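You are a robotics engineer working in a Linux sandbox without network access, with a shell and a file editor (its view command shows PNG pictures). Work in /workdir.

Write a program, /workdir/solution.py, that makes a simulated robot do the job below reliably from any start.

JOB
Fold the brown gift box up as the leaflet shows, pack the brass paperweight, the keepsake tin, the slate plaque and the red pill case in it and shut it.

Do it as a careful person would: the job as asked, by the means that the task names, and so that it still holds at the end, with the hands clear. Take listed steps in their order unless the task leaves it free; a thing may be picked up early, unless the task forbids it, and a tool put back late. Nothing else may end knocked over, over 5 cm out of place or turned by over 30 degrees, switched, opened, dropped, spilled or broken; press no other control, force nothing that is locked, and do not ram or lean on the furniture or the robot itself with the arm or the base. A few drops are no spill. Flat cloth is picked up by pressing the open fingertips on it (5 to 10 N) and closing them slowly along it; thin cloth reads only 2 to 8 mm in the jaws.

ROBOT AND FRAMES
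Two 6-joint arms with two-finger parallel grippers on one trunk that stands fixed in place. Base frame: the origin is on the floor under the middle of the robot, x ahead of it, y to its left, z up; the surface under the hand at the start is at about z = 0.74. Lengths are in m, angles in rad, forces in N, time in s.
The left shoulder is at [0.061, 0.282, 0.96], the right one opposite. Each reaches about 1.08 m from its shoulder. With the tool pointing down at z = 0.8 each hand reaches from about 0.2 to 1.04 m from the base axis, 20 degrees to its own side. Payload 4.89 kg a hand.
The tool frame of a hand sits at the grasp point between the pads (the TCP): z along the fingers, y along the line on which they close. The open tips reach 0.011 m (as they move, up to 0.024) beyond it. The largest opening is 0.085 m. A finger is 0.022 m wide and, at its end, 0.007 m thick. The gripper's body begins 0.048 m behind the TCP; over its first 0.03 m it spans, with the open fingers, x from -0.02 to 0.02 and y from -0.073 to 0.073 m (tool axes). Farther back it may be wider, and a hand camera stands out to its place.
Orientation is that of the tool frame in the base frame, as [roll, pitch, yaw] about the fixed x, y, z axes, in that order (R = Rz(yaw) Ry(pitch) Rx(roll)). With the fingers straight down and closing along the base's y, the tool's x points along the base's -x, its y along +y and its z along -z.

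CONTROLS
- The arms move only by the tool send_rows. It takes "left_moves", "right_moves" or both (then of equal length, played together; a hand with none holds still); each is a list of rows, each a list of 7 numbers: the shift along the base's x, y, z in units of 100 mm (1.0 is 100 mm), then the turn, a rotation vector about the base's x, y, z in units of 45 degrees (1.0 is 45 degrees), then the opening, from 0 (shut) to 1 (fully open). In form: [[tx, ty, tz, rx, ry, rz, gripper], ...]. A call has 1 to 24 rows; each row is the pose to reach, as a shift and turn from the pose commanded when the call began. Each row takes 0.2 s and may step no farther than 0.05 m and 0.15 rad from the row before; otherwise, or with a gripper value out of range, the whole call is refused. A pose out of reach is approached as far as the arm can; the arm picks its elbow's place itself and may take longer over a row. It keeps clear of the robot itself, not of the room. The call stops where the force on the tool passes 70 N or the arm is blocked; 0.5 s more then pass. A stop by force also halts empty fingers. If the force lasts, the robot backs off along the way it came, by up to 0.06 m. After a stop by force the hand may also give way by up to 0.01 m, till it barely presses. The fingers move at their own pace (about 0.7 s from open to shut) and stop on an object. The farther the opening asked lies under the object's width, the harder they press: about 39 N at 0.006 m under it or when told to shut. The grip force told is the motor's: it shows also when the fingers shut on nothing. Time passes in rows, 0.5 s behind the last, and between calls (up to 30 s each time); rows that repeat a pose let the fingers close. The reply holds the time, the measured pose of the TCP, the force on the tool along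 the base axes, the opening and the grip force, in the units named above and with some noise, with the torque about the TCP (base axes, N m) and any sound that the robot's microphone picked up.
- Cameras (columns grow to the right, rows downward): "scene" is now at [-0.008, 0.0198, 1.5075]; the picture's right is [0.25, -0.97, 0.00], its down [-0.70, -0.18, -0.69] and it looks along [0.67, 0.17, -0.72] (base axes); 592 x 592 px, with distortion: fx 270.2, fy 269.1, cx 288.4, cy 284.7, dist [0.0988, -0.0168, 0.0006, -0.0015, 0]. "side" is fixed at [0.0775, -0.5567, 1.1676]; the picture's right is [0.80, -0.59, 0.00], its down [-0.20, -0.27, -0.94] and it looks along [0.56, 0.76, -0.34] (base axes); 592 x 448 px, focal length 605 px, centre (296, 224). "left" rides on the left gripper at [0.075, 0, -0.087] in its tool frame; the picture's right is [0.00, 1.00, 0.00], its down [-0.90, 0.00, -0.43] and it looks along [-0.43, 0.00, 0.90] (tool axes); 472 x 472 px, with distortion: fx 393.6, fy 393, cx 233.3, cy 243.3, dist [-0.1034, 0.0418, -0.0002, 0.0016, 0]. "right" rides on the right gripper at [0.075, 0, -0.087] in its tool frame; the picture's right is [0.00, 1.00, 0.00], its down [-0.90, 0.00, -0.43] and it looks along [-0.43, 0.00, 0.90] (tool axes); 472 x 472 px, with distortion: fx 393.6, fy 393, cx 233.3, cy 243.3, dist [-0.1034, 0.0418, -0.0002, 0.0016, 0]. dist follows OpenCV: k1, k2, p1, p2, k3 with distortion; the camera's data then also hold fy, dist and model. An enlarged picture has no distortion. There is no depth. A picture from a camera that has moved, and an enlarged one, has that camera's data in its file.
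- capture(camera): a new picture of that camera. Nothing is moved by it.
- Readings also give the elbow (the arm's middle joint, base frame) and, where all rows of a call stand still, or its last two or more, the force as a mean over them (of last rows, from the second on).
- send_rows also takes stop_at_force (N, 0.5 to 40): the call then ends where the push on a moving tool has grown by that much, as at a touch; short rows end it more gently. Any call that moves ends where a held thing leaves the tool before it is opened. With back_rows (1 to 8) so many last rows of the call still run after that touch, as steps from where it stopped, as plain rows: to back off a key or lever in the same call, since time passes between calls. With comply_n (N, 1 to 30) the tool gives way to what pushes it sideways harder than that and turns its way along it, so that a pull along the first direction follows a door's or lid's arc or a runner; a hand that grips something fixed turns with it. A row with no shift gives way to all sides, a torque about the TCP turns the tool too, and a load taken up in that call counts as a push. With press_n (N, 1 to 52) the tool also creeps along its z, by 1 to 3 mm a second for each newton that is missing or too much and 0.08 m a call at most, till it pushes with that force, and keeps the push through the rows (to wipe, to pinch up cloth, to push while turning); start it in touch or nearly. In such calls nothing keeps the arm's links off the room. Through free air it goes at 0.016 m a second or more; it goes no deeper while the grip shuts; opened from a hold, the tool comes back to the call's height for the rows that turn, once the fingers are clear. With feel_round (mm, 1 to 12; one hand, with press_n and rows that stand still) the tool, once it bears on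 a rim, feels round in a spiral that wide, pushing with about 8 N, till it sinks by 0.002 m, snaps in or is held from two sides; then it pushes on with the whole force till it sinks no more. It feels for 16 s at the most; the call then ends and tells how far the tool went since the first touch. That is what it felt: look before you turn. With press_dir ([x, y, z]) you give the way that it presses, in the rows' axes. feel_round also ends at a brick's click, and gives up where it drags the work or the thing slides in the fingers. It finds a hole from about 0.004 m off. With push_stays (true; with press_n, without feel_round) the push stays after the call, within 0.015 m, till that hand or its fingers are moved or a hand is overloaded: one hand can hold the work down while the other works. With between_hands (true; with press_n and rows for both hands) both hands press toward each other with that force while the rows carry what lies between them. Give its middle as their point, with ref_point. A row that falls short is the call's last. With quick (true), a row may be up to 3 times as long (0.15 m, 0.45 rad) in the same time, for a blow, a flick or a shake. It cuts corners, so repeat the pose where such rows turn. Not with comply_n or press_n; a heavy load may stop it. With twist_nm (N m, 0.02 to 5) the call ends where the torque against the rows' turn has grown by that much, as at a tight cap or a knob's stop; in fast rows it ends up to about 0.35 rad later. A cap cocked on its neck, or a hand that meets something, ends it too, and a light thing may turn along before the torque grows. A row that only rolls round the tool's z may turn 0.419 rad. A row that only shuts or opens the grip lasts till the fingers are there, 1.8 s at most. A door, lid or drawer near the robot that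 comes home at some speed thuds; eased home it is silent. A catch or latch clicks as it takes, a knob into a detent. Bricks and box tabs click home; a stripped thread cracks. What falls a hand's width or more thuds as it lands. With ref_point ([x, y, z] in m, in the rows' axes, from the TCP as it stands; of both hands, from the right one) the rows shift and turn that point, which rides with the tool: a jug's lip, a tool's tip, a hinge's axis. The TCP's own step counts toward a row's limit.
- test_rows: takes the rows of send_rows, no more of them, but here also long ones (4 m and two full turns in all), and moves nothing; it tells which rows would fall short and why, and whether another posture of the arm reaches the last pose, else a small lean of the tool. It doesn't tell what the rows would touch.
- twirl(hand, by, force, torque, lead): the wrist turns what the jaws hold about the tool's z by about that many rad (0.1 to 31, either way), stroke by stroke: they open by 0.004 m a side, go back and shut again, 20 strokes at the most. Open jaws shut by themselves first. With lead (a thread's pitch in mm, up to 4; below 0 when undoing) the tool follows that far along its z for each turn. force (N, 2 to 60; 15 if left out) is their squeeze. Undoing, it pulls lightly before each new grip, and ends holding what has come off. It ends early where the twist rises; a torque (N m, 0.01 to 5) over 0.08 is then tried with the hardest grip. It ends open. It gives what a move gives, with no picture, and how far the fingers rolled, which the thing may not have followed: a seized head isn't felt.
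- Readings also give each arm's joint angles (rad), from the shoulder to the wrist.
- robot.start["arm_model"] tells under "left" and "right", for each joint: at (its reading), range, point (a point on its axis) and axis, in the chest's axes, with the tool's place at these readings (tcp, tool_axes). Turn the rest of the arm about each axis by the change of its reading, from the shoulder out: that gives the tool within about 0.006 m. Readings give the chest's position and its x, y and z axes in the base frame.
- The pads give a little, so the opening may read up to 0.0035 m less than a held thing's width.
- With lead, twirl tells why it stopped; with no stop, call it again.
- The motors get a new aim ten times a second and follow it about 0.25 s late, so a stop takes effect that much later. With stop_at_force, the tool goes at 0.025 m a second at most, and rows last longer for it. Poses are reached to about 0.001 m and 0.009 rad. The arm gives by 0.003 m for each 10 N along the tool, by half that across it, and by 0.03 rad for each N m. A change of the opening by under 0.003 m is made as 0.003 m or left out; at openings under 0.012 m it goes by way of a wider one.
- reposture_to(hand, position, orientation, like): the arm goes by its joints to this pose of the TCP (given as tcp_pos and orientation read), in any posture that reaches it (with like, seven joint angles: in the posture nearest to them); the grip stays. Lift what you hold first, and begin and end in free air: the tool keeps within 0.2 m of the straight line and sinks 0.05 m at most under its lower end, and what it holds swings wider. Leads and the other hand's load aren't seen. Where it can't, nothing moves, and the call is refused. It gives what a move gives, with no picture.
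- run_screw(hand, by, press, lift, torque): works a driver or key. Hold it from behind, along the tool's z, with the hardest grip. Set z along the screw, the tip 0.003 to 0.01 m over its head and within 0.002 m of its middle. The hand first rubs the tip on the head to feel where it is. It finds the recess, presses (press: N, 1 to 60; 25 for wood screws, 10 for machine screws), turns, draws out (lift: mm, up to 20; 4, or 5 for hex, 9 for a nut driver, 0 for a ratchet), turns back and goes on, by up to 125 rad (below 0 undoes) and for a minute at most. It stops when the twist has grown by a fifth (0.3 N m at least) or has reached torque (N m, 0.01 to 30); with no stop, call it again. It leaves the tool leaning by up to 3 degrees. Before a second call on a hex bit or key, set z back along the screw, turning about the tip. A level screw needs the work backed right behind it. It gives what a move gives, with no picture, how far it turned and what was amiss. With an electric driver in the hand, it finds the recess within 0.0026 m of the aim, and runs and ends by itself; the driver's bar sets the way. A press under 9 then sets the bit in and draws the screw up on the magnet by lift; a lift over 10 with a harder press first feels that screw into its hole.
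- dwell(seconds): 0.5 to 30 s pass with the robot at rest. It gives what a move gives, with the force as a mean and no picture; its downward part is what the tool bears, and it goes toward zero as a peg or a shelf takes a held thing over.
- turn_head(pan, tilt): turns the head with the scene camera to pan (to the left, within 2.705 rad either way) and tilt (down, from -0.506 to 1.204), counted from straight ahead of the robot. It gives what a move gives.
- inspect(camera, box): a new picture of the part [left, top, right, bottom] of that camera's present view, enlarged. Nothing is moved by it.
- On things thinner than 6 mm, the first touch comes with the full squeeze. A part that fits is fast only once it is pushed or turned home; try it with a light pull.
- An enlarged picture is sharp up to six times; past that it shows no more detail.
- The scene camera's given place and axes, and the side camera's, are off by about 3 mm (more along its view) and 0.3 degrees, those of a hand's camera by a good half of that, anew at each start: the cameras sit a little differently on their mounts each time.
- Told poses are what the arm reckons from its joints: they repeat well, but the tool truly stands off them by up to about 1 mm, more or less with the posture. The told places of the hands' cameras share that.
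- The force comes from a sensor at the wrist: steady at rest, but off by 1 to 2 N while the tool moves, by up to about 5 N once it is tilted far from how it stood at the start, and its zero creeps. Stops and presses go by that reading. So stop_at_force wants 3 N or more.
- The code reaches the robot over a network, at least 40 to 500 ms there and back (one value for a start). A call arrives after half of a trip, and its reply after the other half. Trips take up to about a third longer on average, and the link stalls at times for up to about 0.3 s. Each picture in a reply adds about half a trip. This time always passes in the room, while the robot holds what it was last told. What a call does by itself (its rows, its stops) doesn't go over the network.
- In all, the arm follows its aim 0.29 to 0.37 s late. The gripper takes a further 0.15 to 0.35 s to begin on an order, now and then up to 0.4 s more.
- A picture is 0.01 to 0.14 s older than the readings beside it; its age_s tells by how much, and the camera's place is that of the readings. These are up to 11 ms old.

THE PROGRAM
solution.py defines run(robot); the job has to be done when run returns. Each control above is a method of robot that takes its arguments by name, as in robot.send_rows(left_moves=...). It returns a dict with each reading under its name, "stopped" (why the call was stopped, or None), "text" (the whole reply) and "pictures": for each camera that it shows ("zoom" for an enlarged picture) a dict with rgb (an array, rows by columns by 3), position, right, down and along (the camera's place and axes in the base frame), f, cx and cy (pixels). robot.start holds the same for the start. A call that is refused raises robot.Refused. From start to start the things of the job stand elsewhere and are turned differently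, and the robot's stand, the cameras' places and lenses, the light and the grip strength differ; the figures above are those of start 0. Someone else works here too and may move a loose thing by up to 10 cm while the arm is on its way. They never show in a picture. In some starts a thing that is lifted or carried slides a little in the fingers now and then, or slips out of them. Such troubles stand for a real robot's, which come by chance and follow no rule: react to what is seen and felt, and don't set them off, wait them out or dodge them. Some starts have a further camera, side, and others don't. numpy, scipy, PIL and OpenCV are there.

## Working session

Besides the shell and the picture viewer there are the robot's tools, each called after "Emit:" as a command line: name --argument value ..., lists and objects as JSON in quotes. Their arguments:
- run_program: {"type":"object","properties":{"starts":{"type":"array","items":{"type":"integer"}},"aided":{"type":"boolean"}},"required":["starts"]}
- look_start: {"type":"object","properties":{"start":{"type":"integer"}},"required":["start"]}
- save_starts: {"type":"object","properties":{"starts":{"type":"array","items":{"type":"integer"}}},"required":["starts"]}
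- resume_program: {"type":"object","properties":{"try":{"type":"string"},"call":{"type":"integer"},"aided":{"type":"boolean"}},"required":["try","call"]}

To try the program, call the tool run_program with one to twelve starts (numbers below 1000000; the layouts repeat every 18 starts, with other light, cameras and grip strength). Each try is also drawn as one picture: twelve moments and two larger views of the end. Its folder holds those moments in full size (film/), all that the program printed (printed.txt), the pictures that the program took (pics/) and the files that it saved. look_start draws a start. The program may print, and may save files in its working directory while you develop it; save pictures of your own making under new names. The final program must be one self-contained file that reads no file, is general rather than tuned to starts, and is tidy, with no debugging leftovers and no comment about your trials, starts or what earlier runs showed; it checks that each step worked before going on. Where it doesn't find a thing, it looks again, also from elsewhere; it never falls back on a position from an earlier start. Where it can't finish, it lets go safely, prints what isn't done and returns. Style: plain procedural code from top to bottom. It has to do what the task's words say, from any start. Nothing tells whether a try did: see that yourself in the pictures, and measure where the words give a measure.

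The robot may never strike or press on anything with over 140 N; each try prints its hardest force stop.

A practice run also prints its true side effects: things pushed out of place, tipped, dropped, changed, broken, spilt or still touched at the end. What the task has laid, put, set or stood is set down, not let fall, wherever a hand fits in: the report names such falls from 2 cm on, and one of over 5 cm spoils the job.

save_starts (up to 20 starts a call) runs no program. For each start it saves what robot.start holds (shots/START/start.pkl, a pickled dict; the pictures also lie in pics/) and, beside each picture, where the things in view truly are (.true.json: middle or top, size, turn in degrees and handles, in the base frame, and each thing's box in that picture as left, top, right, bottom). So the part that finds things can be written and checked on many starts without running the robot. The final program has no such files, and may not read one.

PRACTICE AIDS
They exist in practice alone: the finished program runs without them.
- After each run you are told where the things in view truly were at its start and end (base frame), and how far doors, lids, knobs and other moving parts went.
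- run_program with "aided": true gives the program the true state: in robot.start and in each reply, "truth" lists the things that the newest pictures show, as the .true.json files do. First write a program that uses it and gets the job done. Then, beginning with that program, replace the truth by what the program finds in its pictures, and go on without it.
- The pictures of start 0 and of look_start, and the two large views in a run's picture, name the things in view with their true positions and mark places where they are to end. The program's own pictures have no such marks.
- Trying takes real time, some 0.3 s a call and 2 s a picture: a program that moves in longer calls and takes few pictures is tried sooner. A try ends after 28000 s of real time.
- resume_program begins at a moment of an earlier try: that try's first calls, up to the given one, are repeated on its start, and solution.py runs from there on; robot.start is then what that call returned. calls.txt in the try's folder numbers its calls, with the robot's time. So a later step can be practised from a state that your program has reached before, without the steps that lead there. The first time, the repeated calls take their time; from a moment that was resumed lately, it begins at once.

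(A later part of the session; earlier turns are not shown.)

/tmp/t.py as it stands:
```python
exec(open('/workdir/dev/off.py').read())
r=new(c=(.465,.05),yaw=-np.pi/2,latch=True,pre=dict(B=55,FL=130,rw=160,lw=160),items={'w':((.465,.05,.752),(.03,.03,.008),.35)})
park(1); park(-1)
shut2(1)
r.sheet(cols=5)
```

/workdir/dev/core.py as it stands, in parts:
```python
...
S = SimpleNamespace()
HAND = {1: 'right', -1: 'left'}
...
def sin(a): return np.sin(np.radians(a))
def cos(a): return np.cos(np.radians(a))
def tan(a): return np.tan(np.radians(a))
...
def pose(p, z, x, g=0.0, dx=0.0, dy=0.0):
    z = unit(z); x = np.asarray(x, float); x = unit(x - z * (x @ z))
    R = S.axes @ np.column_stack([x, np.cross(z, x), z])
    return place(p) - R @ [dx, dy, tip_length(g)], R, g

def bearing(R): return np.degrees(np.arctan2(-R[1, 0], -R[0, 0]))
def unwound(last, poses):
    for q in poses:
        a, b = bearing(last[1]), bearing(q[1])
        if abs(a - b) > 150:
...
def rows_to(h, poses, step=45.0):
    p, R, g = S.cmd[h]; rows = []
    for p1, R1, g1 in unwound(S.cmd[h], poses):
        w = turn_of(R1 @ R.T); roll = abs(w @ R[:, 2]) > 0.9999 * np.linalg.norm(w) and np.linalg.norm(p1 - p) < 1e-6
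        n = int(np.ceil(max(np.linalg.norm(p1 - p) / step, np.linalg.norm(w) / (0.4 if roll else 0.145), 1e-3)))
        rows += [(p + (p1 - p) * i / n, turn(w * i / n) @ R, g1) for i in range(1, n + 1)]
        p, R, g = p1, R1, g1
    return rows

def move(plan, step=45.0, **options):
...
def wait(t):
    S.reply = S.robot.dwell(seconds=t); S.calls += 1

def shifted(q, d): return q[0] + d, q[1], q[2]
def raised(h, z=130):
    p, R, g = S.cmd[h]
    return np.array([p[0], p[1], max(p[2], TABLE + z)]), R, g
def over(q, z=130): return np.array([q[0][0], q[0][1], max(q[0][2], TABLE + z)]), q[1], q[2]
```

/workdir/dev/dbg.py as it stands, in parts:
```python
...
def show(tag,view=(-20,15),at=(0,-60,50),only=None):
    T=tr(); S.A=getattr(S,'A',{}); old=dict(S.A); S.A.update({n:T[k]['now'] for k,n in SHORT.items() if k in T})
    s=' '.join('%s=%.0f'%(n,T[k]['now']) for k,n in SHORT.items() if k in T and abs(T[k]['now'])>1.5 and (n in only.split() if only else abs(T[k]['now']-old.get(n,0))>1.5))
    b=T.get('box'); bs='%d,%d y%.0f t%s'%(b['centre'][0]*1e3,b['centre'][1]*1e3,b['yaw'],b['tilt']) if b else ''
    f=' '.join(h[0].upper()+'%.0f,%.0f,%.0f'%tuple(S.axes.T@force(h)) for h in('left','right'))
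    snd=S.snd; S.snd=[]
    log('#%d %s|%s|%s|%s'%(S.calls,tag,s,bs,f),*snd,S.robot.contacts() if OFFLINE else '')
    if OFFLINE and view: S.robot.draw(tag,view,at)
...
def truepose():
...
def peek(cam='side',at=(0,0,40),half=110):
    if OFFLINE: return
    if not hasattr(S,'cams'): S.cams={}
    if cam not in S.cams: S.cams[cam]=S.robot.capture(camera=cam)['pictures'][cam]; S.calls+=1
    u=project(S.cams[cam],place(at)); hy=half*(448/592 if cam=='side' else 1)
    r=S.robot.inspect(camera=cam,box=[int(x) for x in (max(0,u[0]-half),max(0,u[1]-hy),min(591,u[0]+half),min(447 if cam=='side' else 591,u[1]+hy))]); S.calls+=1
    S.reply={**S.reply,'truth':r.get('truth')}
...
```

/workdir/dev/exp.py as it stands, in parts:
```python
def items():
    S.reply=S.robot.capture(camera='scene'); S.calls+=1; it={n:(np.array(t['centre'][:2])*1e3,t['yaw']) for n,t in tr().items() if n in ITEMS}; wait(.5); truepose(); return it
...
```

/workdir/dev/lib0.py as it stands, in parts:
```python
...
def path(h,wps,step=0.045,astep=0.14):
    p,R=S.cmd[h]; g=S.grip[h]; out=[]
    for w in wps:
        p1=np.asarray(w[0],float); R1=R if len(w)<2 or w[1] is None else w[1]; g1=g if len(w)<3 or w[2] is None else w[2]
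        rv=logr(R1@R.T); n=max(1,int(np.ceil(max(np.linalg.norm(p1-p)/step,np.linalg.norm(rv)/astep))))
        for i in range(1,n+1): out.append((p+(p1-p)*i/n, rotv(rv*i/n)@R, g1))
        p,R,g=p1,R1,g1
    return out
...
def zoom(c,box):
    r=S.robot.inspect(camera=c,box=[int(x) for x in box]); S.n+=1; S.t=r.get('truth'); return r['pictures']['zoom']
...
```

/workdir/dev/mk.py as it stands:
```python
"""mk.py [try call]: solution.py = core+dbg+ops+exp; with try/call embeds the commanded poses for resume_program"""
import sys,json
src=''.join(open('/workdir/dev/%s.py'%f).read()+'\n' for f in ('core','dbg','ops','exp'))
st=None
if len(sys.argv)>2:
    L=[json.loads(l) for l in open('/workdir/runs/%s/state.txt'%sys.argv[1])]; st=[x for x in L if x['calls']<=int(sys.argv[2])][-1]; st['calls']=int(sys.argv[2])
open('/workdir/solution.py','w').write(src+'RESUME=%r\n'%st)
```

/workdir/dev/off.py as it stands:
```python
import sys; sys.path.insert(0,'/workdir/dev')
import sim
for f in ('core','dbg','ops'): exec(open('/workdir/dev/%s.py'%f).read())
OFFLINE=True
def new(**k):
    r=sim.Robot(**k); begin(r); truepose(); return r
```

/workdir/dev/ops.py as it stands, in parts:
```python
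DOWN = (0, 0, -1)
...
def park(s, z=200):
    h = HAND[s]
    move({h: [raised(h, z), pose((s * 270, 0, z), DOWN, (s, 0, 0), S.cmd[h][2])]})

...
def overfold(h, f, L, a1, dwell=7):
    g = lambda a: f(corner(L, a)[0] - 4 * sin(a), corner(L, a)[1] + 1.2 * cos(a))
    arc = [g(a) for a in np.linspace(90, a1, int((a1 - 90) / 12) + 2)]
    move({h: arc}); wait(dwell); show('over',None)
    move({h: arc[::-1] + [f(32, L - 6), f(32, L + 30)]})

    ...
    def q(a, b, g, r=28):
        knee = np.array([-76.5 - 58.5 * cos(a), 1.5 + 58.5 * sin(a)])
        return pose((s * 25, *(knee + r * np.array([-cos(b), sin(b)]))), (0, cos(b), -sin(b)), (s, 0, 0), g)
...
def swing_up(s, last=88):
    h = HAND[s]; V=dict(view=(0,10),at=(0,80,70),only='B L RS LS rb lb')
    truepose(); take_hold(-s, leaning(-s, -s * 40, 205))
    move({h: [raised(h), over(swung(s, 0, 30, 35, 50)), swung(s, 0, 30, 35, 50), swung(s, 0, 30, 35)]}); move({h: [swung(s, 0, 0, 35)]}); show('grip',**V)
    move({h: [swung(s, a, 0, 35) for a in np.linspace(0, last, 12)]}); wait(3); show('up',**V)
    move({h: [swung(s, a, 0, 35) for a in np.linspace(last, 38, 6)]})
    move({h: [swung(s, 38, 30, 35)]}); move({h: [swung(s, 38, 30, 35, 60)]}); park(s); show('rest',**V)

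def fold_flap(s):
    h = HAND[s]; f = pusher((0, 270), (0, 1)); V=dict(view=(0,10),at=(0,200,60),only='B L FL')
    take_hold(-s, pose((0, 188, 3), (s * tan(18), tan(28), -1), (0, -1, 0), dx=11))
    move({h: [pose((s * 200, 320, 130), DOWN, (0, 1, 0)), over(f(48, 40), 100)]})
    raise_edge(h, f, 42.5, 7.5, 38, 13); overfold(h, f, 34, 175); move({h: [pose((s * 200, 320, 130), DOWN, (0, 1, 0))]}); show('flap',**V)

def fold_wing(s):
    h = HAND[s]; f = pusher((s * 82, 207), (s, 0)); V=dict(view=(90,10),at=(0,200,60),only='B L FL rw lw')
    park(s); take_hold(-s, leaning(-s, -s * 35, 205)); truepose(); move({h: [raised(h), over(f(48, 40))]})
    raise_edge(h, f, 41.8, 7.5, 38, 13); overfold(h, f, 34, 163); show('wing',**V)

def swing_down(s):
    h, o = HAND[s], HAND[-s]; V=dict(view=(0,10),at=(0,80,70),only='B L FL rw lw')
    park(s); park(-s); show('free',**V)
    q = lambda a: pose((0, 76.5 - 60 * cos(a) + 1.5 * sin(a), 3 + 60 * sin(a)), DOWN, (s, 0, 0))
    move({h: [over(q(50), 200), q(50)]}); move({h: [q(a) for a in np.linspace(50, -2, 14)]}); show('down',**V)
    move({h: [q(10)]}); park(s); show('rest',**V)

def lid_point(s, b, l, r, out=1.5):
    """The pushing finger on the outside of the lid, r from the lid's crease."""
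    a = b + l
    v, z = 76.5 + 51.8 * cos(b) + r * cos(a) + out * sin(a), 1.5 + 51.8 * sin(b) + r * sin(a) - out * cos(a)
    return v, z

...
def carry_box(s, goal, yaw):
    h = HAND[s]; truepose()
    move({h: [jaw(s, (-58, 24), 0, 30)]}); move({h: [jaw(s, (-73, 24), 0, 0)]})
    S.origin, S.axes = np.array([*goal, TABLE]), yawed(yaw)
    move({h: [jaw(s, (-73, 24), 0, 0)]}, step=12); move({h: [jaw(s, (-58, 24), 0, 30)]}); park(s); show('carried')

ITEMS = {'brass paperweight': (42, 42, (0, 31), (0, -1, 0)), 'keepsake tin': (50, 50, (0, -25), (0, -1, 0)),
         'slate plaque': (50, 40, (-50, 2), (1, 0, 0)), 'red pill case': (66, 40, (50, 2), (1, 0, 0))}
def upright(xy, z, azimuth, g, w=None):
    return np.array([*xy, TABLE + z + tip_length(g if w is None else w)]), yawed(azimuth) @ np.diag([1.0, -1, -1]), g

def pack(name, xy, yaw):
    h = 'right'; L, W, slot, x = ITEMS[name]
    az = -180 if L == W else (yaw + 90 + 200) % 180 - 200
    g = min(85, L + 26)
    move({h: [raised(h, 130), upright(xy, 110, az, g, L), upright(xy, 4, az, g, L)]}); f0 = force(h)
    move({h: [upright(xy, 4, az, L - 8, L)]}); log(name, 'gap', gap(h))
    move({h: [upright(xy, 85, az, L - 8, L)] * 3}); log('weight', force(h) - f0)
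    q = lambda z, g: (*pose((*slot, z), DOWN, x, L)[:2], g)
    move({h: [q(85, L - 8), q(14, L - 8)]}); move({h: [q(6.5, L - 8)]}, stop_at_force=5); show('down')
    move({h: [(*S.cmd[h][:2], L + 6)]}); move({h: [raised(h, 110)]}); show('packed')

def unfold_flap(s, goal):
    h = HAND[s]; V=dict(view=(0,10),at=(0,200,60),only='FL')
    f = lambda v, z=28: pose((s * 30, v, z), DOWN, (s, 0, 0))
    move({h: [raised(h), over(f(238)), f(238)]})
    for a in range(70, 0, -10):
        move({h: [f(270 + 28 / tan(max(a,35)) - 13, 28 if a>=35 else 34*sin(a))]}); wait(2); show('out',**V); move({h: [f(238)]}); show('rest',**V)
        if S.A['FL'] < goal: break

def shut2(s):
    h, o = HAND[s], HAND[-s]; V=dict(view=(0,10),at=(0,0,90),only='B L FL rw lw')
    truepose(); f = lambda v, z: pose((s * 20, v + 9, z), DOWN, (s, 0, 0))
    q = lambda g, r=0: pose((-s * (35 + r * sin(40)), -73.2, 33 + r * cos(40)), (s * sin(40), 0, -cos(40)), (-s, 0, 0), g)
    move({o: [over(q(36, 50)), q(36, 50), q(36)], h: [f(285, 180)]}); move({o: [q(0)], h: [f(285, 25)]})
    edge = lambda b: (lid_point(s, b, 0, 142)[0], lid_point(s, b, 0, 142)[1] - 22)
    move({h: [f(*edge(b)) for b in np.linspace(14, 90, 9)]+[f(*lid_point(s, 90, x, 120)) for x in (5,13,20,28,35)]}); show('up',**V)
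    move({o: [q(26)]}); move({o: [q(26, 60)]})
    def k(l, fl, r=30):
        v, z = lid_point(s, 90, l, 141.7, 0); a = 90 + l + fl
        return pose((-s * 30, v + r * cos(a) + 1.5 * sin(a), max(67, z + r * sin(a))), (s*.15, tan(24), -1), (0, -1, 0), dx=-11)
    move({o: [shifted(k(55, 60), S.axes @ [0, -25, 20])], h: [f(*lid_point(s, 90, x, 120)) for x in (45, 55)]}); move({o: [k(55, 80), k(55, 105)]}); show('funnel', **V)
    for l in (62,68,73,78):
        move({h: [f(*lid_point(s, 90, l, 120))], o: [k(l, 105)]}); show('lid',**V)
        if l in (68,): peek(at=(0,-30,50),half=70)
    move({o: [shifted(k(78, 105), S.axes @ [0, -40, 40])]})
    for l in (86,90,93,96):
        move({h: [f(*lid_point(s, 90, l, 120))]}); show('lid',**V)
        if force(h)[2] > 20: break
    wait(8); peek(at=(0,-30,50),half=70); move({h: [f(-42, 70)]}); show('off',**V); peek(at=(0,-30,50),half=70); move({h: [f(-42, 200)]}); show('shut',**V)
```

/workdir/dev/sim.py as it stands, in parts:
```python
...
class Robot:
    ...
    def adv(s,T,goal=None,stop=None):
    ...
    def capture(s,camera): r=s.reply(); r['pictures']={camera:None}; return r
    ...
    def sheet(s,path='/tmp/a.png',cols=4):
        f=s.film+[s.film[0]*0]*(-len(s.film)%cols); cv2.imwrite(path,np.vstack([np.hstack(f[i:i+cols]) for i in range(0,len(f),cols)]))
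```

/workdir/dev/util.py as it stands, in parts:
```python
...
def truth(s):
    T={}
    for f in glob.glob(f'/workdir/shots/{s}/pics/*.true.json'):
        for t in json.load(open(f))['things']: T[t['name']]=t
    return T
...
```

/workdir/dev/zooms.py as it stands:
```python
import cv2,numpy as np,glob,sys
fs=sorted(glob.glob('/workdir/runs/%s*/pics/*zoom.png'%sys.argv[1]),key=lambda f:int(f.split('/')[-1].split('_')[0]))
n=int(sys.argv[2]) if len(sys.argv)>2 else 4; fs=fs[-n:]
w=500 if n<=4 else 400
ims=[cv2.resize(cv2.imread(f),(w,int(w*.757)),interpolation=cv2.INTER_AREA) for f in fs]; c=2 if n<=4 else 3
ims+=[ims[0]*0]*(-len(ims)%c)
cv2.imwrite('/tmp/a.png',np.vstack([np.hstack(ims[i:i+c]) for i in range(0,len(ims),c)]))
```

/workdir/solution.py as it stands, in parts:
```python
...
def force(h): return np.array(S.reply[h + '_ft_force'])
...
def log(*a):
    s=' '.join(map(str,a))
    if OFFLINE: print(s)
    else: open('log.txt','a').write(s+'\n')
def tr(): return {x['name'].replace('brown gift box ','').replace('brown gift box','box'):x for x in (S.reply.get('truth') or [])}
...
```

Emit:
resume_program --try "027_start2" --call 162 --aided true

```text
start 2: the program ran to its end; ended at 531 s after 73 calls; force stops 0; side effects: none; picture: runs/032_start2/film.png
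truly, at the start (base frame, m): brown gift box middle [0.534, 0.083, 0.741], turned -95.0 degrees; brass paperweight middle [0.603, -0.203, 0.748], turned 76.0 degrees; brown gift box inside top [0.536, 0.082, 0.743], turned -95.0 degrees; keepsake tin middle [0.497, -0.188, 0.749], turned -98.0 degrees; slate plaque middle [0.695, -0.197, 0.748], turned -159.0 degrees; red pill case middle [0.77, -0.308, 0.748], turned -66.0 degrees; brown gift box left back ear middle [0.644, 0.186, 0.741], turned to 0.0 degrees (shut 90.0, open 0.0); brown gift box left lid wing middle [0.744, 0.167, 0.741], turned to 0.0 degrees (shut 90.0, open 0.0); brown gift box back wall middle [0.636, 0.074, 0.741], turned to -0.0 degrees (shut 90.0, open 0.0); brown gift box lid middle [0.732, 0.066, 0.741], turned to 0.0 degrees (shut 90.0, open 0.0); blue column middle [0.598, -0.51, 0.767], turned -90.0 degrees; brown gift box left side middle [0.543, 0.194, 0.741], turned to -0.0 degrees (shut 90.0, open 0.0); brown gift box lid flap middle [0.825, 0.059, 0.741], turned to 0.0 degrees (shut 90.0, open 0.0); gold star middle [0.488, -0.53, 0.77], turned -90.0 degrees; brown gift box right lid wing middle [0.727, -0.035, 0.741], turned to 0.0 degrees (shut 90.0, open 0.0); brown gift box right back ear middle [0.626, -0.037, 0.741], turned to 0.0 degrees (shut 90.0, open 0.0)
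truly, at the end (base frame, m): brown gift box middle [0.465, 0.048, 0.741], turned -88.0 degrees; brass paperweight middle [0.496, 0.048, 0.751], turned 78.0 degrees; brown gift box inside top [0.467, 0.048, 0.743], turned -88.0 degrees; keepsake tin middle [0.441, 0.047, 0.752], turned -97.0 degrees; slate plaque middle [0.695, -0.197, 0.748], turned -159.0 degrees; red pill case middle [0.77, -0.308, 0.748], turned -66.0 degrees; brown gift box wall top middle [0.392, 0.045, 0.793], turned to 86.1 degrees (shut 90.0, open 0.0); brown gift box lid flap middle [0.517, 0.05, 0.909], turned to 102.4 degrees (shut 90.0, open 0.0); brown gift box front wall middle [0.389, 0.045, 0.767], turned to 89.4 degrees (shut 90.0, open 0.0); brown gift box inner wall middle [0.396, 0.045, 0.768], turned to 93.1 degrees (shut 90.0, open 0.0); brown gift box right front ear middle [0.394, -0.012, 0.767], turned to 89.6 degrees (shut 90.0, open 0.0); brown gift box left side middle [0.462, 0.134, 0.767], turned to 89.6 degrees (shut 90.0, open 0.0); brown gift box right lid wing middle [0.539, -0.029, 0.848], turned to 96.5 degrees (shut 90.0, open 0.0); brown gift box lid middle [0.555, 0.051, 0.85], turned to 55.3 degrees (shut 90.0, open 0.0); brown gift box left lid wing middle [0.533, 0.13, 0.848], turned to 95.6 degrees (shut 90.0, open 0.0); brown gift box right side middle [0.469, -0.039, 0.767], turned to 89.8 degrees (shut 90.0, open 0.0)
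truly, parts that move: brown gift box left back ear turns from 90 (shut) to 0 (open) degrees: 0 at the start, 0 to 90 on the way, 90 at the end; brown gift box left lid wing turns from 90 (shut) to 0 (open) degrees: 0 at the start, 0 to 161.2 on the way, 95.6 at the end; brown gift box back wall turns from 90 (shut) to 0 (open) degrees: -0 at the start, -0 to 90.5 on the way, 90.4 at the end; brown gift box lid turns from 90 (shut) to 0 (open) degrees: 0 at the start, -1.1 to 92.9 on the way, 55.3 at the end; brown gift box left side turns from 90 (shut) to 0 (open) degrees: -0 at the start, -0 to 89.6 on the way, 89.6 at the end; brown gift box lid flap turns from 90 (shut) to 0 (open) degrees: 0 at the start, 0 to 112 on the way, 102.4 at the end; brown gift box right lid wing turns from 90 (shut) to 0 (open) degrees: 0 at the start, 0 to 96.6 on the way, 96.5 at the end; brown gift box right back ear turns from 90 (shut) to 0 (open) degrees: 0 at the start, 0 to 90 on the way, 90 at the end
```

```bash
cd /workdir && cut -c1-220 runs/032_start2/log.txt | tail -n +4; python3 dev/zooms.py 032 4
```

```text
#176 wing|B=32 FL=103 rw=96 lw=96|478,48 y-87 t32|L0,0,1 R5,-2,23 
#179 out|FL=75|478,48 y-87 t32|L0,0,1 R4,-2,23 
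#180 rest|FL=83|478,48 y-87 t32|L0,1,0 R4,-2,24 
#182 free|B=32 rw=96 lw=96|478,48 y-87 t32|L1,0,1 R0,-0,-0 
#184 down|B=34 lw=96|466,48 y-87 t0|L-0,0,4 R-0,1,-1 
#186 rest|B=34 rw=96 lw=96|466,48 y-87 t0|L0,1,1 R-0,0,-0 
brass paperweight gap 41.7
weight [-0.1  0.  -2.3]
#193 down||466,48 y-87 t0|L0,1,0 R0,-0,-1 
#195 packed||466,48 y-87 t0|L1,1,0 R-0,-0,-1 
keepsake tin gap 48.800000000000004
weight [-0.2 -0.1 -0.4]
#203 down||466,48 y-87 t0|L1,1,0 R1,-1,2 
#205 packed||466,48 y-87 t0|L0,1,0 R-0,0,-0 
#213 up|L=33 FL=103 rw=96 lw=96|466,48 y-88 t0|L-1,-3,-2 R-1,2,0 
#217 funnel|B=90 L=52 FL=106 rw=96 lw=96|465,48 y-88 t0|L-1,1,-0 R-0,0,1 
#218 lid|B=90 L=59 FL=106 rw=96 lw=96|465,48 y-88 t0|L-1,1,-1 R-0,1,1 
#219 lid|B=90 L=66 FL=107 rw=96 lw=96|465,48 y-88 t0|L-1,1,-1 R0,0,1 
#222 lid|L=71 FL=108 rw=96 lw=96|465,48 y-88 t0|L-1,1,-1 R0,-0,1 
#223 lid|L=76 FL=112 rw=96 lw=96|465,48 y-88 t0|L-1,0,-2 R0,2,2 
#225 lid|B=90 L=84 FL=102 rw=96 lw=96|465,48 y-88 t0|L-1,1,-1 R-0,1,1 
#226 lid|B=90 L=89 FL=102 rw=96 lw=96|465,48 y-88 t0|L-1,2,-1 R-0,-0,1 
#227 lid|B=90 L=92 FL=102 rw=96 lw=96|465,48 y-88 t0|L-1,2,-1 R-0,0,1 
#228 lid|B=90 L=93 FL=102 rw=96 lw=96|465,48 y-88 t0|L-1,1,-1 R1,-2,11 
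#231 off|L=85 FL=102 rw=96 lw=96|465,48 y-88 t0|L-1,1,-1 R-0,0,-0 
#233 shut|L=55 FL=102 rw=96 lw=96|465,48 y-88 t0|L-1,1,-1 R0,0,-0 
#235 end|L=55 FL=102 rw=96 lw=96|465,48 y-88 t0|L-1,1,-1 R0,0,-0 
```

```bash
cd /workdir
python3 - <<'E'
import sys; sys.path.insert(0,'dev'); import util,numpy as np
T=util.truth(0)
for n,t in T.items():
    if 'gift box' in n or 'leaf' in n: print(n,{k:v for k,v in t.items() if k not in('box','name','axis','moves','now')})
E
ls runs/002_start0/pics runs/003_start0/pics | head -40
```

```text
brown gift box {'centre': [0.558, 0.298, 0.741], 'size': [0.173, 0.153, 0.003], 'yaw': 0.0, 'tilt': 0, 'foot_top_z': [0.74, 0.743]}
brown gift box inside {'top': [0.558, 0.299, 0.743], 'size': [0.146, 0.116], 'yaw': 0.0}
brown gift box front wall {'centre': [0.557, 0.195, 0.741], 'pivot': [0.558, 0.221, 0.741], 'shut_open': [90.0, 0.0]}
brown gift box back wall {'centre': [0.559, 0.4, 0.741], 'pivot': [0.559, 0.374, 0.741], 'shut_open': [90.0, 0.0]}
brown gift box right side {'centre': [0.67, 0.297, 0.741], 'pivot': [0.645, 0.297, 0.741], 'shut_open': [90.0, 0.0]}
brown gift box left side {'centre': [0.446, 0.298, 0.741], 'pivot': [0.472, 0.298, 0.741], 'shut_open': [90.0, 0.0]}
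brown gift box wall top {'centre': [0.557, 0.167, 0.741], 'pivot': [0.557, 0.17, 0.741], 'shut_open': [90.0, 0.0]}
brown gift box right front ear {'centre': [0.67, 0.195, 0.741], 'handles': [[0.665, 0.172, 0.741]], 'pivot': [0.67, 0.224, 0.741], 'shut_open': [90.0, 0.0]}
brown gift box left front ear {'centre': [0.445, 0.196, 0.741], 'handles': [[0.456, 0.173, 0.741]], 'pivot': [0.445, 0.225, 0.741], 'shut_open': [90.0, 0.0]}
brown gift box inner wall {'centre': [0.557, 0.138, 0.741], 'handles': [[0.557, 0.121, 0.741]], 'pivot': [0.557, 0.163, 0.741], 'shut_open': [90.0, 0.0]}
brown gift box right back ear {'centre': [0.671, 0.399, 0.741], 'handles': [[0.667, 0.421, 0.741]], 'pivot': [0.671, 0.37, 0.741], 'shut_open': [90.0, 0.0]}
brown gift box left back ear {'centre': [0.447, 0.4, 0.741], 'handles': [[0.457, 0.422, 0.741]], 'pivot': [0.446, 0.372, 0.741], 'shut_open': [90.0, 0.0]}
runs/002_start0/pics:
000_left.json
000_left.png
000_right.json
000_right.png
000_scene.json
000_scene.png
000_side.json
000_side.png
001_zoom.json
001_zoom.png
002_zoom.json
002_zoom.png
003_zoom.json
003_zoom.png
004_zoom.json
004_zoom.png
005_zoom.json
005_zoom.png
007_left.json
007_left.png

runs/003_start0/pics:
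000_left.json
000_left.png
000_right.json
000_right.png
000_scene.json
000_scene.png
000_side.json
000_side.png
003_left.json
003_left.png
004_zoom.json
004_zoom.png
005_zoom.json
005_zoom.png
006_zoom.json
006_zoom.png
007_zoom.json
```

```bash
cd /workdir && python3 - <<'E'
import cv2,numpy as np,glob
fs=sorted(glob.glob('runs/002_start0/pics/*zoom.png'))+sorted(glob.glob('runs/003_start0/pics/*zoom.png'))
ims=[cv2.putText(cv2.resize(cv2.imread(f),(200,200),interpolation=cv2.INTER_AREA),f[5:8]+'/'+f.split('/')[-1][:3],(3,15),0,.5,(0,0,255),1) for f in fs][:18]
ims+=[ims[0]*0]*(-len(ims)%6)
cv2.imwrite('/tmp/a.png',np.vstack([np.hstack(ims[i:i+6]) for i in range(0,len(ims),6)]))
E
```

```text
(no output)
```

View /tmp/a.png

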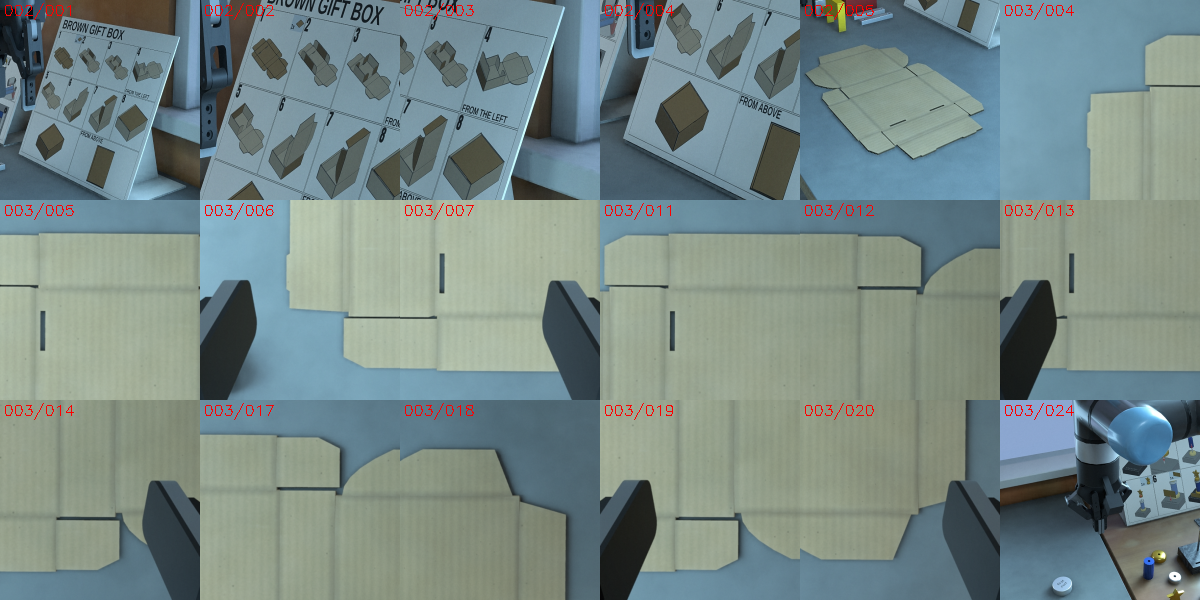

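```bash
cd /workdir && python3 - <<'E'
s=open('/workdir/dev/ops.py').read()
s=s.replace("def fold_wing(s):","def fold_wing(s, last=163, dwell=7):").replace("overfold(h, f, 34, 163); show('wing'","overfold(h, f, 34, last, dwell); show('wing'")
a=s.index("    for a in range(70, 0, -10):"); b=s.index("def shut2")
s=s[:a]+'''    move({h: [f(258), f(270, 28), f(285, 24), f(292, 14), f(295, 5)]}); wait(7); show('out',**V); move({h: [f(295, 25), f(285, 70)]}); show('rest',**V); wait(10); show('rest',**V)

'''+s[b:]
s=s.replace("""    move({o: [q(26)]}); move({o: [q(26, 60)]})
    def k(""","""    move({o: [q(26)]}); move({o: [q(26, 60)]})
    def w(l, a, r=95, d=30):
        return pose((-s * (82 + d * cos(a) + 1.5), 76.5 - r * sin(l) - d * sin(a) * cos(l), 53.3 + r * cos(l) - d * sin(a) * sin(l)), (s * tan(25), 0, -1), (-s, 0, 0), dx=-11)
    move({o: [shifted(w(35, 50), S.axes @ [-s * 35, -40, 10]), shifted(w(35, 50), S.axes @ [-s * 25, 0, 0]), w(35, 75), w(35, 102)]}); show('wing', **V)
    for l in (45, 52, 60):
        move({h: [f(*lid_point(s, 90, l, 120))], o: [w(l, 102)]}); show('lid',**V)
    move({o: [shifted(w(60, 102), S.axes @ [-s * 40, 0, 10]), shifted(w(60, 102), S.axes @ [-s * 30, -120, 40])]}); show('wing in', **V)
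    def k(""")
s=s.replace("""move({o: [shifted(k(55, 60), S.axes @ [0, -25, 20])], h: [f(*lid_point(s, 90, x, 120)) for x in (45, 55)]}); move({o: [k(55, 80), k(55, 105)]})""","""move({o: [shifted(k(60, 50), S.axes @ [0, -25, 10])]}); move({o: [k(60, 60), k(60, 80), k(60, 105)]})""").replace("for l in (62,68,73,78):","for l in (64,68,73,78):")
open('/workdir/dev/ops.py','w').write(s)
E
sed -i 's/FL=130,rw=160,lw=160/FL=100,rw=160,lw=100/' /tmp/t.py; python3 /tmp/t.py | cut -c1-200
```

```text
#5 up|B=90 L=34 FL=60 rw=96 lw=60|463,49 y-90 t0|L-0,-3,0 R-0,2,1 box-w:4 B-rb:4 B-lb:4 F-f.l0:40 I-f.l0:37 L-f.r1:2
#8 wing|B=90 L=34 FL=60 rw=96 lw=88|461,43 y-91 t0|L-3,-0,-0 R1,1,1 box-w:3 B-rb:1 B-lb:1 L-f.r1:2 f.l0-lw:3
#9 lid|B=90 L=43 FL=60 rw=96 lw=87|461,42 y-91 t0|L-3,-0,-1 R1,1,2 box-w:3 B-rb:2 B-lb:2 L-f.r1:2 f.l0-lw:3
#10 lid|B=90 L=50 FL=60 rw=96 lw=87|460,42 y-91 t0|L-3,-0,-1 R1,1,2 box-w:3 B-rb:2 B-lb:2 L-f.r1:3 f.l0-lw:3
#11 lid|B=90 L=58 FL=60 rw=96 lw=87|460,42 y-91 t0|L-2,-0,-1 R0,1,3 box-w:3 B-rb:1 B-lb:1 L-f.r1:3 f.l0-lw:2
#12 wing in|B=90 L=58 FL=60 rw=96 lw=85|460,42 y-91 t0|L0,0,0 R0,1,2 box-w:3 B-rb:1 LS-lw:2 T-lf:1 B-lb:1 L-f.r1:2
#14 funnel|B=82 L=69 FL=88 rw=96 lw=85|465,41 y-93 t0|L-0,-3,1 R0,1,1 box-w:3 LS-lw:2 L-f.r0:1 FL-f.l0:3 NEAR 34 ARM 44
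#15 lid|B=82 L=73 FL=87 rw=96 lw=85|465,41 y-93 t0|L-1,-3,1 R-0,1,1 box-w:3 LS-lw:2 L-f.r0:2 FL-f.l0:3 NEAR 32 ARM 43
#16 lid|B=82 L=77 FL=86 rw=96 lw=85|465,41 y-93 t0|L-1,-3,1 R-0,2,1 box-w:3 LS-lw:2 L-f.r0:2 FL-f.l0:3 NEAR 31 ARM 43
#17 lid|B=82 L=81 FL=84 rw=96 lw=86|465,41 y-93 t0|L-0,-3,-0 R-0,2,2 box-w:3 LS-lw:2 lb-lw:1 L-f.r0:2 FL-f.l0:3 NEAR 29 ARM 41
#18 lid|B=82 L=82 FL=81 rw=96 lw=86|465,41 y-93 t0|L-0,-4,-0 R0,7,26 box-w:3 F-rf:1 I-rf:4 rb-rw:1 LS-lw:2 F-lf:1 I-lf:3 B-lb:1 lb-lw:7 FL-T:21 L-f.r0:27 FL-f.l0:3 NEAR 28 ARM 36
#20 lid|B=82 L=82 FL=81 rw=96 lw=86|465,41 y-93 t0|L0,0,0 R0,12,74 box-w:3 F-rf:1 I-rf:14 rb-rw:5 LS-lw:2 F-lf:2 T-lf:3 I-lf:12 B-lb:2 lb-lw:18 FL-T:64 L-f.r0:75 ARM 49
  !! 22 limit 
#22 off|B=83 L=81 FL=64 rw=96 lw=86|465,41 y-93 t0|L0,0,0 R-1,-0,1 box-w:3 LS-lw:2 L-f.r0:1
#23 shut|B=56 L=52 FL=62 rw=96 lw=63|465,41 y-93 t0|L0,0,0 R0,0,0 box-w:3
```

```bash
cd /workdir && cat >> dev/ops.py <<'E'

def on_wing(s, b, l, w, r=112, d=22, out=0):
    a = b + l; n = d * sin(w)
    return pose((s * (83.5 + d * cos(w) + out), 76.5 + 51.8 * cos(b) + r * cos(a) - n * sin(a), 1.5 + 51.8 * sin(b) + r * sin(a) + n * cos(a)), (-s * tan(28), 0, -1), (s, 0, 0), dx=-11)

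def shut3(b0, w=98):
    truepose(); V=dict(view=(0,10),at=(0,40,90),only='B L FL rw lw')
    both = lambda f: move({HAND[s]: f(s) for s in HAND})
    both(lambda s: [raised(HAND[s], 160), over(on_wing(s, b0, 0, 55, out=35), 160), on_wing(s, b0, 0, 55, out=35)])
    both(lambda s: [on_wing(s, b0 + k * 8, 0, x) for k, x in ((0, 50), (.4, 65), (.7, 80), (1, w))]); show('squeeze', **V); peek(at=(0,150,80))
    path = [(b, np.interp(b, [b0, 93], [0, 22])) for b in np.linspace(b0 + 8, 93, 7)[1:]]
    both(lambda s: [on_wing(s, b, l, w) for b, l in path]); show('up', **V)
    for ls in ((30, 40), (48, 55), (62, 68), (73, 77)):
        both(lambda s: [on_wing(s, 93, l, w) for l in ls]); show('lid', **V)
        if ls[0] == 48: peek(at=(0,0,60),half=80)
    both(lambda s: [on_wing(s, 93, 77, w, out=25)]); show('let go', **V)
    f = lambda z: pose((0, -40, z), DOWN, (1, 0, 0))
    move({'left': [on_wing(-1, 93, 60, w, out=130)], 'right': [over(S.cmd['right'], 150), f(150), f(110)]}); show('above', **V)
    move({'right': [f(70), f(60), f(54), f(50)]}); show('press', **V); wait(8)
    move({'right': [f(60), f(150)]}); show('off', **V)
E
cat > /tmp/t.py <<'E'
exec(open('/workdir/dev/off.py').read())
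r=new(c=(.465,.05),yaw=-np.pi/2,latch=True,stiff=.8,pre=dict(B=55,FL=172,rw=90,lw=90),items={'w':((.465,.05,.752),(.03,.03,.008),.55)})
park(1); park(-1)
shut3(33); r.adv(5); wait(5); show('end',only='B L FL rw lw')
r.sheet(cols=4)
E
python3 /tmp/t.py | cut -c1-200
```

```text
#4 squeeze|B=37 FL=103 rw=93 lw=93|465,50 y-90 t0|L-4,-1,-1 R4,-0,-1 box-w:5 f.r0-rw:4 f.l0-lw:4
#5 up|B=90 L=17 FL=104 rw=93 lw=93|462,50 y-90 t0|L-4,1,0 R4,1,0 box-w:5 B-rb:3 B-lb:3 f.r0-rw:4 f.l0-lw:4
#6 lid|B=90 L=35 FL=104 rw=93 lw=93|462,50 y-90 t0|L-4,0,1 R4,0,1 box-w:5 B-rb:1 B-lb:1 f.r0-rw:4 f.l0-lw:4
#7 lid|B=90 L=51 FL=103 rw=93 lw=93|462,50 y-90 t0|L-4,-0,1 R4,-0,1 box-w:5 f.r0-rw:4 f.l0-lw:4
#8 lid|B=89 L=66 FL=103 rw=93 lw=93|462,50 y-90 t0|L-4,-0,1 R4,-0,1 box-w:5 f.r0-rw:4 f.l0-lw:4
#9 lid|B=89 L=73 FL=103 rw=93 lw=93|462,50 y-90 t0|L-4,-0,10 R4,-0,10 box-w:5 RS-f.r0:9 LS-f.l0:9 f.r0-rw:3 f.l0-lw:3
#10 let go|B=82 L=63 FL=103 rw=84 lw=84|462,50 y-90 t0|L0,0,0 R0,0,0 box-w:5 RS-rw:2 T-rf:1 LS-lw:2 T-lf:1
#11 above|B=55 L=45 FL=103 rw=59 lw=59|464,88 y-97 t0|L0,0,0 R0,0,0 box-w:5
#12 press|B=54 L=44 FL=103 rw=57 lw=57|464,88 y-97 t0|L0,0,0 R0,0,0 box-w:5
#14 off|B=54 L=44 FL=104 rw=56 lw=56|464,88 y-97 t0|L0,0,0 R0,0,0 box-w:5
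#15 end|B=53 L=43 FL=104 rw=56 lw=56|464,88 y-97 t0|L0,0,0 R0,0,0 box-w:5
```

```bash
cd /workdir && python3 - <<'E'
s=open('/workdir/dev/ops.py').read()
a=s.index("    for ls in ((30, 40)")
s=s[:a]+'''    for ls in ((30, 40), (48, 55), (62, 70)):
        both(lambda s: [on_wing(s, 93, l, w) for l in ls]); show('lid', **V)
        if ls[0] == 48: peek(at=(0,0,60),half=80)
    f = lambda z: pose((25, -35, z), (-.15, 0, -1), (1, 0, 0))
    move({'right': [on_wing(1, 93, 70, w, out=15), over(on_wing(1, 93, 70, w, out=15), 160), f(135), f(110)]}); show('above', **V)
    move({'right': [f(95)]}); show('on', **V)
    move({'left': [on_wing(-1, 93, 70, w, out=15), on_wing(-1, 93, 60, w, out=130)]}); show('let go', **V)
    move({'right': [f(70), f(60), f(54), f(50)]}); show('press', **V); wait(8); peek(at=(0,0,50),half=80)
    move({'right': [f(60), f(150)]}); show('off', **V)
'''
open('/workdir/dev/ops.py','w').write(s)
E
python3 /tmp/t.py | cut -c1-200 | tail -8
```

```text
#7 lid|B=90 L=51 FL=103 rw=93 lw=93|462,50 y-90 t0|L-4,-0,1 R4,-0,1 box-w:5 f.r0-rw:4 f.l0-lw:4
#8 lid|B=89 L=68 FL=103 rw=93 lw=93|462,50 y-90 t0|L-4,-0,1 R4,-0,1 box-w:5 f.r0-rw:4 f.l0-lw:4
#9 above|B=89 L=67 FL=103 rw=85 lw=88|463,47 y-90 t0|L-3,-0,1 R0,0,0 box-w:5 RS-rw:2 f.l0-lw:3
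#10 on|B=89 L=72 FL=103 rw=86 lw=87|463,46 y-89 t0|L-2,-0,-1 R0,-0,2 box-w:5 RS-rw:2 LS-lw:1 L-f.r0:2 f.l0-lw:2
#11 let go|B=90 L=72 FL=103 rw=86 lw=86|463,46 y-89 t0|L0,0,0 R0,-0,2 box-w:5 RS-rw:2 LS-lw:2 L-f.r0:1
#12 press|B=90 L=93 FL=103 rw=88 lw=88|463,46 y-89 t0|L0,0,0 R0,-1,3 box-w:5 RS-rw:2 LS-lw:2 L-f.r0:3
#14 off|B=90 L=93 FL=103 rw=88 lw=88|463,46 y-89 t0|L0,0,0 R0,0,0 box-w:5 RS-rw:2 LS-lw:2
#15 end|B=89 L=93 FL=103 rw=88 lw=88|463,46 y-89 t0|L0,0,0 R0,0,0 box-w:5 RS-rw:2 LS-lw:2
```

```bash
cd /workdir && cat > dev/exp.py <<'E'
def items():
    S.reply=S.robot.capture(camera='scene'); S.calls+=1; it={n:(np.array(t['centre'][:2])*1e3,t['yaw']) for n,t in tr().items() if n in ITEMS}; wait(.5); truepose(); return it
def main():
    park(-1); carry_box(1,(470,60),-90)
    swing_up(1); items(); fold_flap(1); fold_wing(1,92,.5); fold_wing(-1,92,.5); swing_down(-1)
    for n in list(ITEMS)*2:
        it=items()
        if n in it and np.linalg.norm(it[n][0]-S.origin[:2])>90: pack(n,*it[n]); park(1)
    items(); show('ready',only='B L FL rw lw')
    shut3(S.A['B'])
    for i in range(4): wait(15); peek(at=(0,0,50),half=80); show('end',only='B L FL rw lw'); log([tr()[k]['now'] for k in ('lid','back wall') if k in tr()])
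E
python3 - <<'E'
s=open('/workdir/dev/ops.py').read()
s=s.replace("""dx=11))
    move({h: [pose((s * 200, 320, 130), DOWN, (0, 1, 0)), over(f(48, 40), 100)]})""","""dx=11)); truepose()
    move({h: [pose((s * 200, 320, 130), DOWN, (s, 0, 0)), over(f(48, 40), 100)]})""").replace("overfold(h, f, 34, 175); move({h: [pose((s * 200, 320, 130), DOWN, (0, 1, 0))]})","overfold(h, f, 34, 175); move({h: [pose((s * 200, 320, 130), DOWN, (s, 0, 0))]})")
s=s.replace("""    move({h: [upright(xy, 85, az, L - 8, L)] * 3}); log('weight', force(h) - f0)
""","""    if not move({h: [upright(xy, 85, az, L - 8, L)]}): return
""").replace("move({h: [q(85, L - 8), q(14, L - 8)]}); move(","\n    if not move({h: [q(85, L - 8), q(14, L - 8)]}): return move({h: [raised(h, 110)]})\n    move(")
open('/workdir/dev/ops.py','w').write(s)
E
python3 dev/mk.py 025_start2 101; python3 -m py_compile solution.py
```

```text
(no output)
```

Emit:
resume_program --try "025_start2" --call 101 --aided true

```text
start 2: the program ran to its end; ended at 282 s after 24 calls; force stops 0; side effects: gift box lid is still touched; picture: runs/033_start2/film.png
truly, at the start (base frame, m): brown gift box middle [0.534, 0.083, 0.741], turned -95.0 degrees; brass paperweight middle [0.603, -0.203, 0.748], turned 76.0 degrees; brown gift box inside top [0.536, 0.082, 0.743], turned -95.0 degrees; keepsake tin middle [0.497, -0.188, 0.749], turned -98.0 degrees; slate plaque middle [0.695, -0.197, 0.748], turned -159.0 degrees; red pill case middle [0.77, -0.308, 0.748], turned -66.0 degrees; brown gift box left back ear middle [0.644, 0.186, 0.741], turned to 0.0 degrees (shut 90.0, open 0.0); brown gift box left lid wing middle [0.744, 0.167, 0.741], turned to 0.0 degrees (shut 90.0, open 0.0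); brown gift box back wall middle [0.636, 0.074, 0.741], turned to -0.0 degrees (shut 90.0, open 0.0); brown gift box lid middle [0.732, 0.066, 0.741], turned to 0.0 degrees (shut 90.0, open 0.0); blue column middle [0.598, -0.51, 0.767], turned -90.0 degrees; brown gift box left side middle [0.543, 0.194, 0.741], turned to -0.0 degrees (shut 90.0, open 0.0); brown gift box lid flap middle [0.825, 0.059, 0.741], turned to 0.0 degrees (shut 90.0, open 0.0); gold star middle [0.488, -0.53, 0.77], turned -90.0 degrees; brown gift box right lid wing middle [0.727, -0.035, 0.741], turned to 0.0 degrees (shut 90.0, open 0.0); brown gift box right back ear middle [0.626, -0.037, 0.741], turned to 0.0 degrees (shut 90.0, open 0.0)
truly, at the end (base frame, m): brown gift box middle [0.484, 0.06, 0.785], turned -90.0 degrees; brass paperweight middle [0.603, -0.203, 0.748], turned 76.0 degrees; keepsake tin middle [0.497, -0.188, 0.749], turned -98.0 degrees; slate plaque middle [0.695, -0.197, 0.748], turned -159.0 degrees; red pill case middle [0.77, -0.308, 0.748], turned -66.0 degrees; brown gift box lid middle [0.669, 0.06, 0.741], turned to 0.0 degrees (shut 90.0, open 0.0); brown gift box back wall middle [0.572, 0.06, 0.741], turned to 35.0 degrees (shut 90.0, open 0.0); brown gift box left lid wing middle [0.672, 0.162, 0.742], turned to 0.1 degrees (shut 90.0, open 0.0); brown gift box left back ear middle [0.561, 0.118, 0.763], turned to 84.8 degrees (shut 90.0, open 0.0); brown gift box lid flap middle [0.762, 0.06, 0.741], turned to 0.0 degrees (shut 90.0, open 0.0); brown gift box right lid wing middle [0.673, -0.041, 0.742], turned to 0.1 degrees (shut 90.0, open 0.0); brown gift box right back ear middle [0.561, 0.002, 0.763], turned to 85.8 degrees (shut 90.0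, open 0.0); brown gift box left side middle [0.499, 0.147, 0.806], turned to 89.4 degrees (shut 90.0, open 0.0); brown gift box right side middle [0.499, -0.027, 0.807], turned to 90.1 degrees (shut 90.0, open 0.0); brown gift box wall top middle [0.453, 0.06, 0.87], turned to 88.2 degrees (shut 90.0, open 0.0); brown gift box inner wall middle [0.442, 0.06, 0.847], turned to 91.0 degrees (shut 90.0, open 0.0)
truly, parts that move: brown gift box left back ear turns from 90 (shut) to 0 (open) degrees: 0 at the start, 0 to 89.4 on the way, 84.8 at the end; brown gift box left lid wing turns from 90 (shut) to 0 (open) degrees: 0 at the start, 0 to 0.1 on the way, 0.1 at the end; brown gift box back wall turns from 90 (shut) to 0 (open) degrees: -0 at the start, -0 to 37.1 on the way, 35 at the end; brown gift box lid turns from 90 (shut) to 0 (open) degrees: 0 at the start, 0 to 0.5 on the way, 0 at the end; brown gift box left side turns from 90 (shut) to 0 (open) degrees: -0 at the start, -0 to 89.4 on the way, 89.4 at the end; brown gift box lid flap turns from 90 (shut) to 0 (open) degrees: 0 at the start, 0 to 0 on the way, 0 at the end; brown gift box right lid wing turns from 90 (shut) to 0 (open) degrees: 0 at the start, 0 to 0.1 on the way, 0.1 at the end; brown gift box right back ear turns from 90 (shut) to 0 (open) degrees: 0 at the start, 0 to 89.4 on the way, 85.8 at the end
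```

```bash
cd /workdir; cut -c1-200 runs/033_start2/log.txt; python3 dev/zooms.py 033 6
```

```text
#107 carried|F=89 T=88 I=91 RS=89 LS=89 rf=90 rb=85 lb=84|470,60 y-90 t0|L0,0,0 R0,0,-0 
#111 grip|RS=90 rb=85|470,60 y-90 t0|L-1,-3,28 R3,-1,0 
#113 up|RS=90 rb=89 lb=89|543,60 y-90 t87|L-1,-3,28 R-1,-1,4 
#117 rest|B=36 RS=90 LS=89 rb=86 lb=85|485,60 y-90 t36|L-1,-3,28 R-0,-0,0 
  !! 123 None right hand out of reach, approached as far as the arm can: row 15 (row 15: joint 6 at its end (1 is at the shoulder); short by 0.003 m and 0.07 rad)
#123 abort||484,60 y-90 t35|L-2,2,25 R0,-0,0 
```

```bash
cd /workdir && python3 - <<'E'
s=open('/workdir/dev/core.py').read()
s=s.replace("""def bearing(R): return np.degrees(np.arctan2(-R[1, 0], -R[0, 0]))
def unwound(last, poses):
    for q in poses:
        a, b = bearing(last[1]), bearing(q[1])""","""def bearing(h, R):
    stop = 205 if h == 'right' else 160
    return (np.degrees(np.arctan2(-R[1, 0], -R[0, 0])) - stop) % 360 + stop - 360
def unwound(h, last, poses):
    for q in poses:
        a, b = bearing(h, last[1]), bearing(h, q[1])""").replace("unwound(S.cmd[h], poses)","unwound(h, S.cmd[h], poses)")
open('/workdir/dev/core.py','w').write(s)
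s=open('/workdir/dev/exp.py').read()
s=s.replace("    park(-1); carry_box(1,(470,60),-90)\n    swing_up(1); items();","    items();")
open('/workdir/dev/exp.py','w').write(s)
E
python3 dev/mk.py 033_start2 117; python3 -m py_compile solution.py
```

```text
(no output)
```

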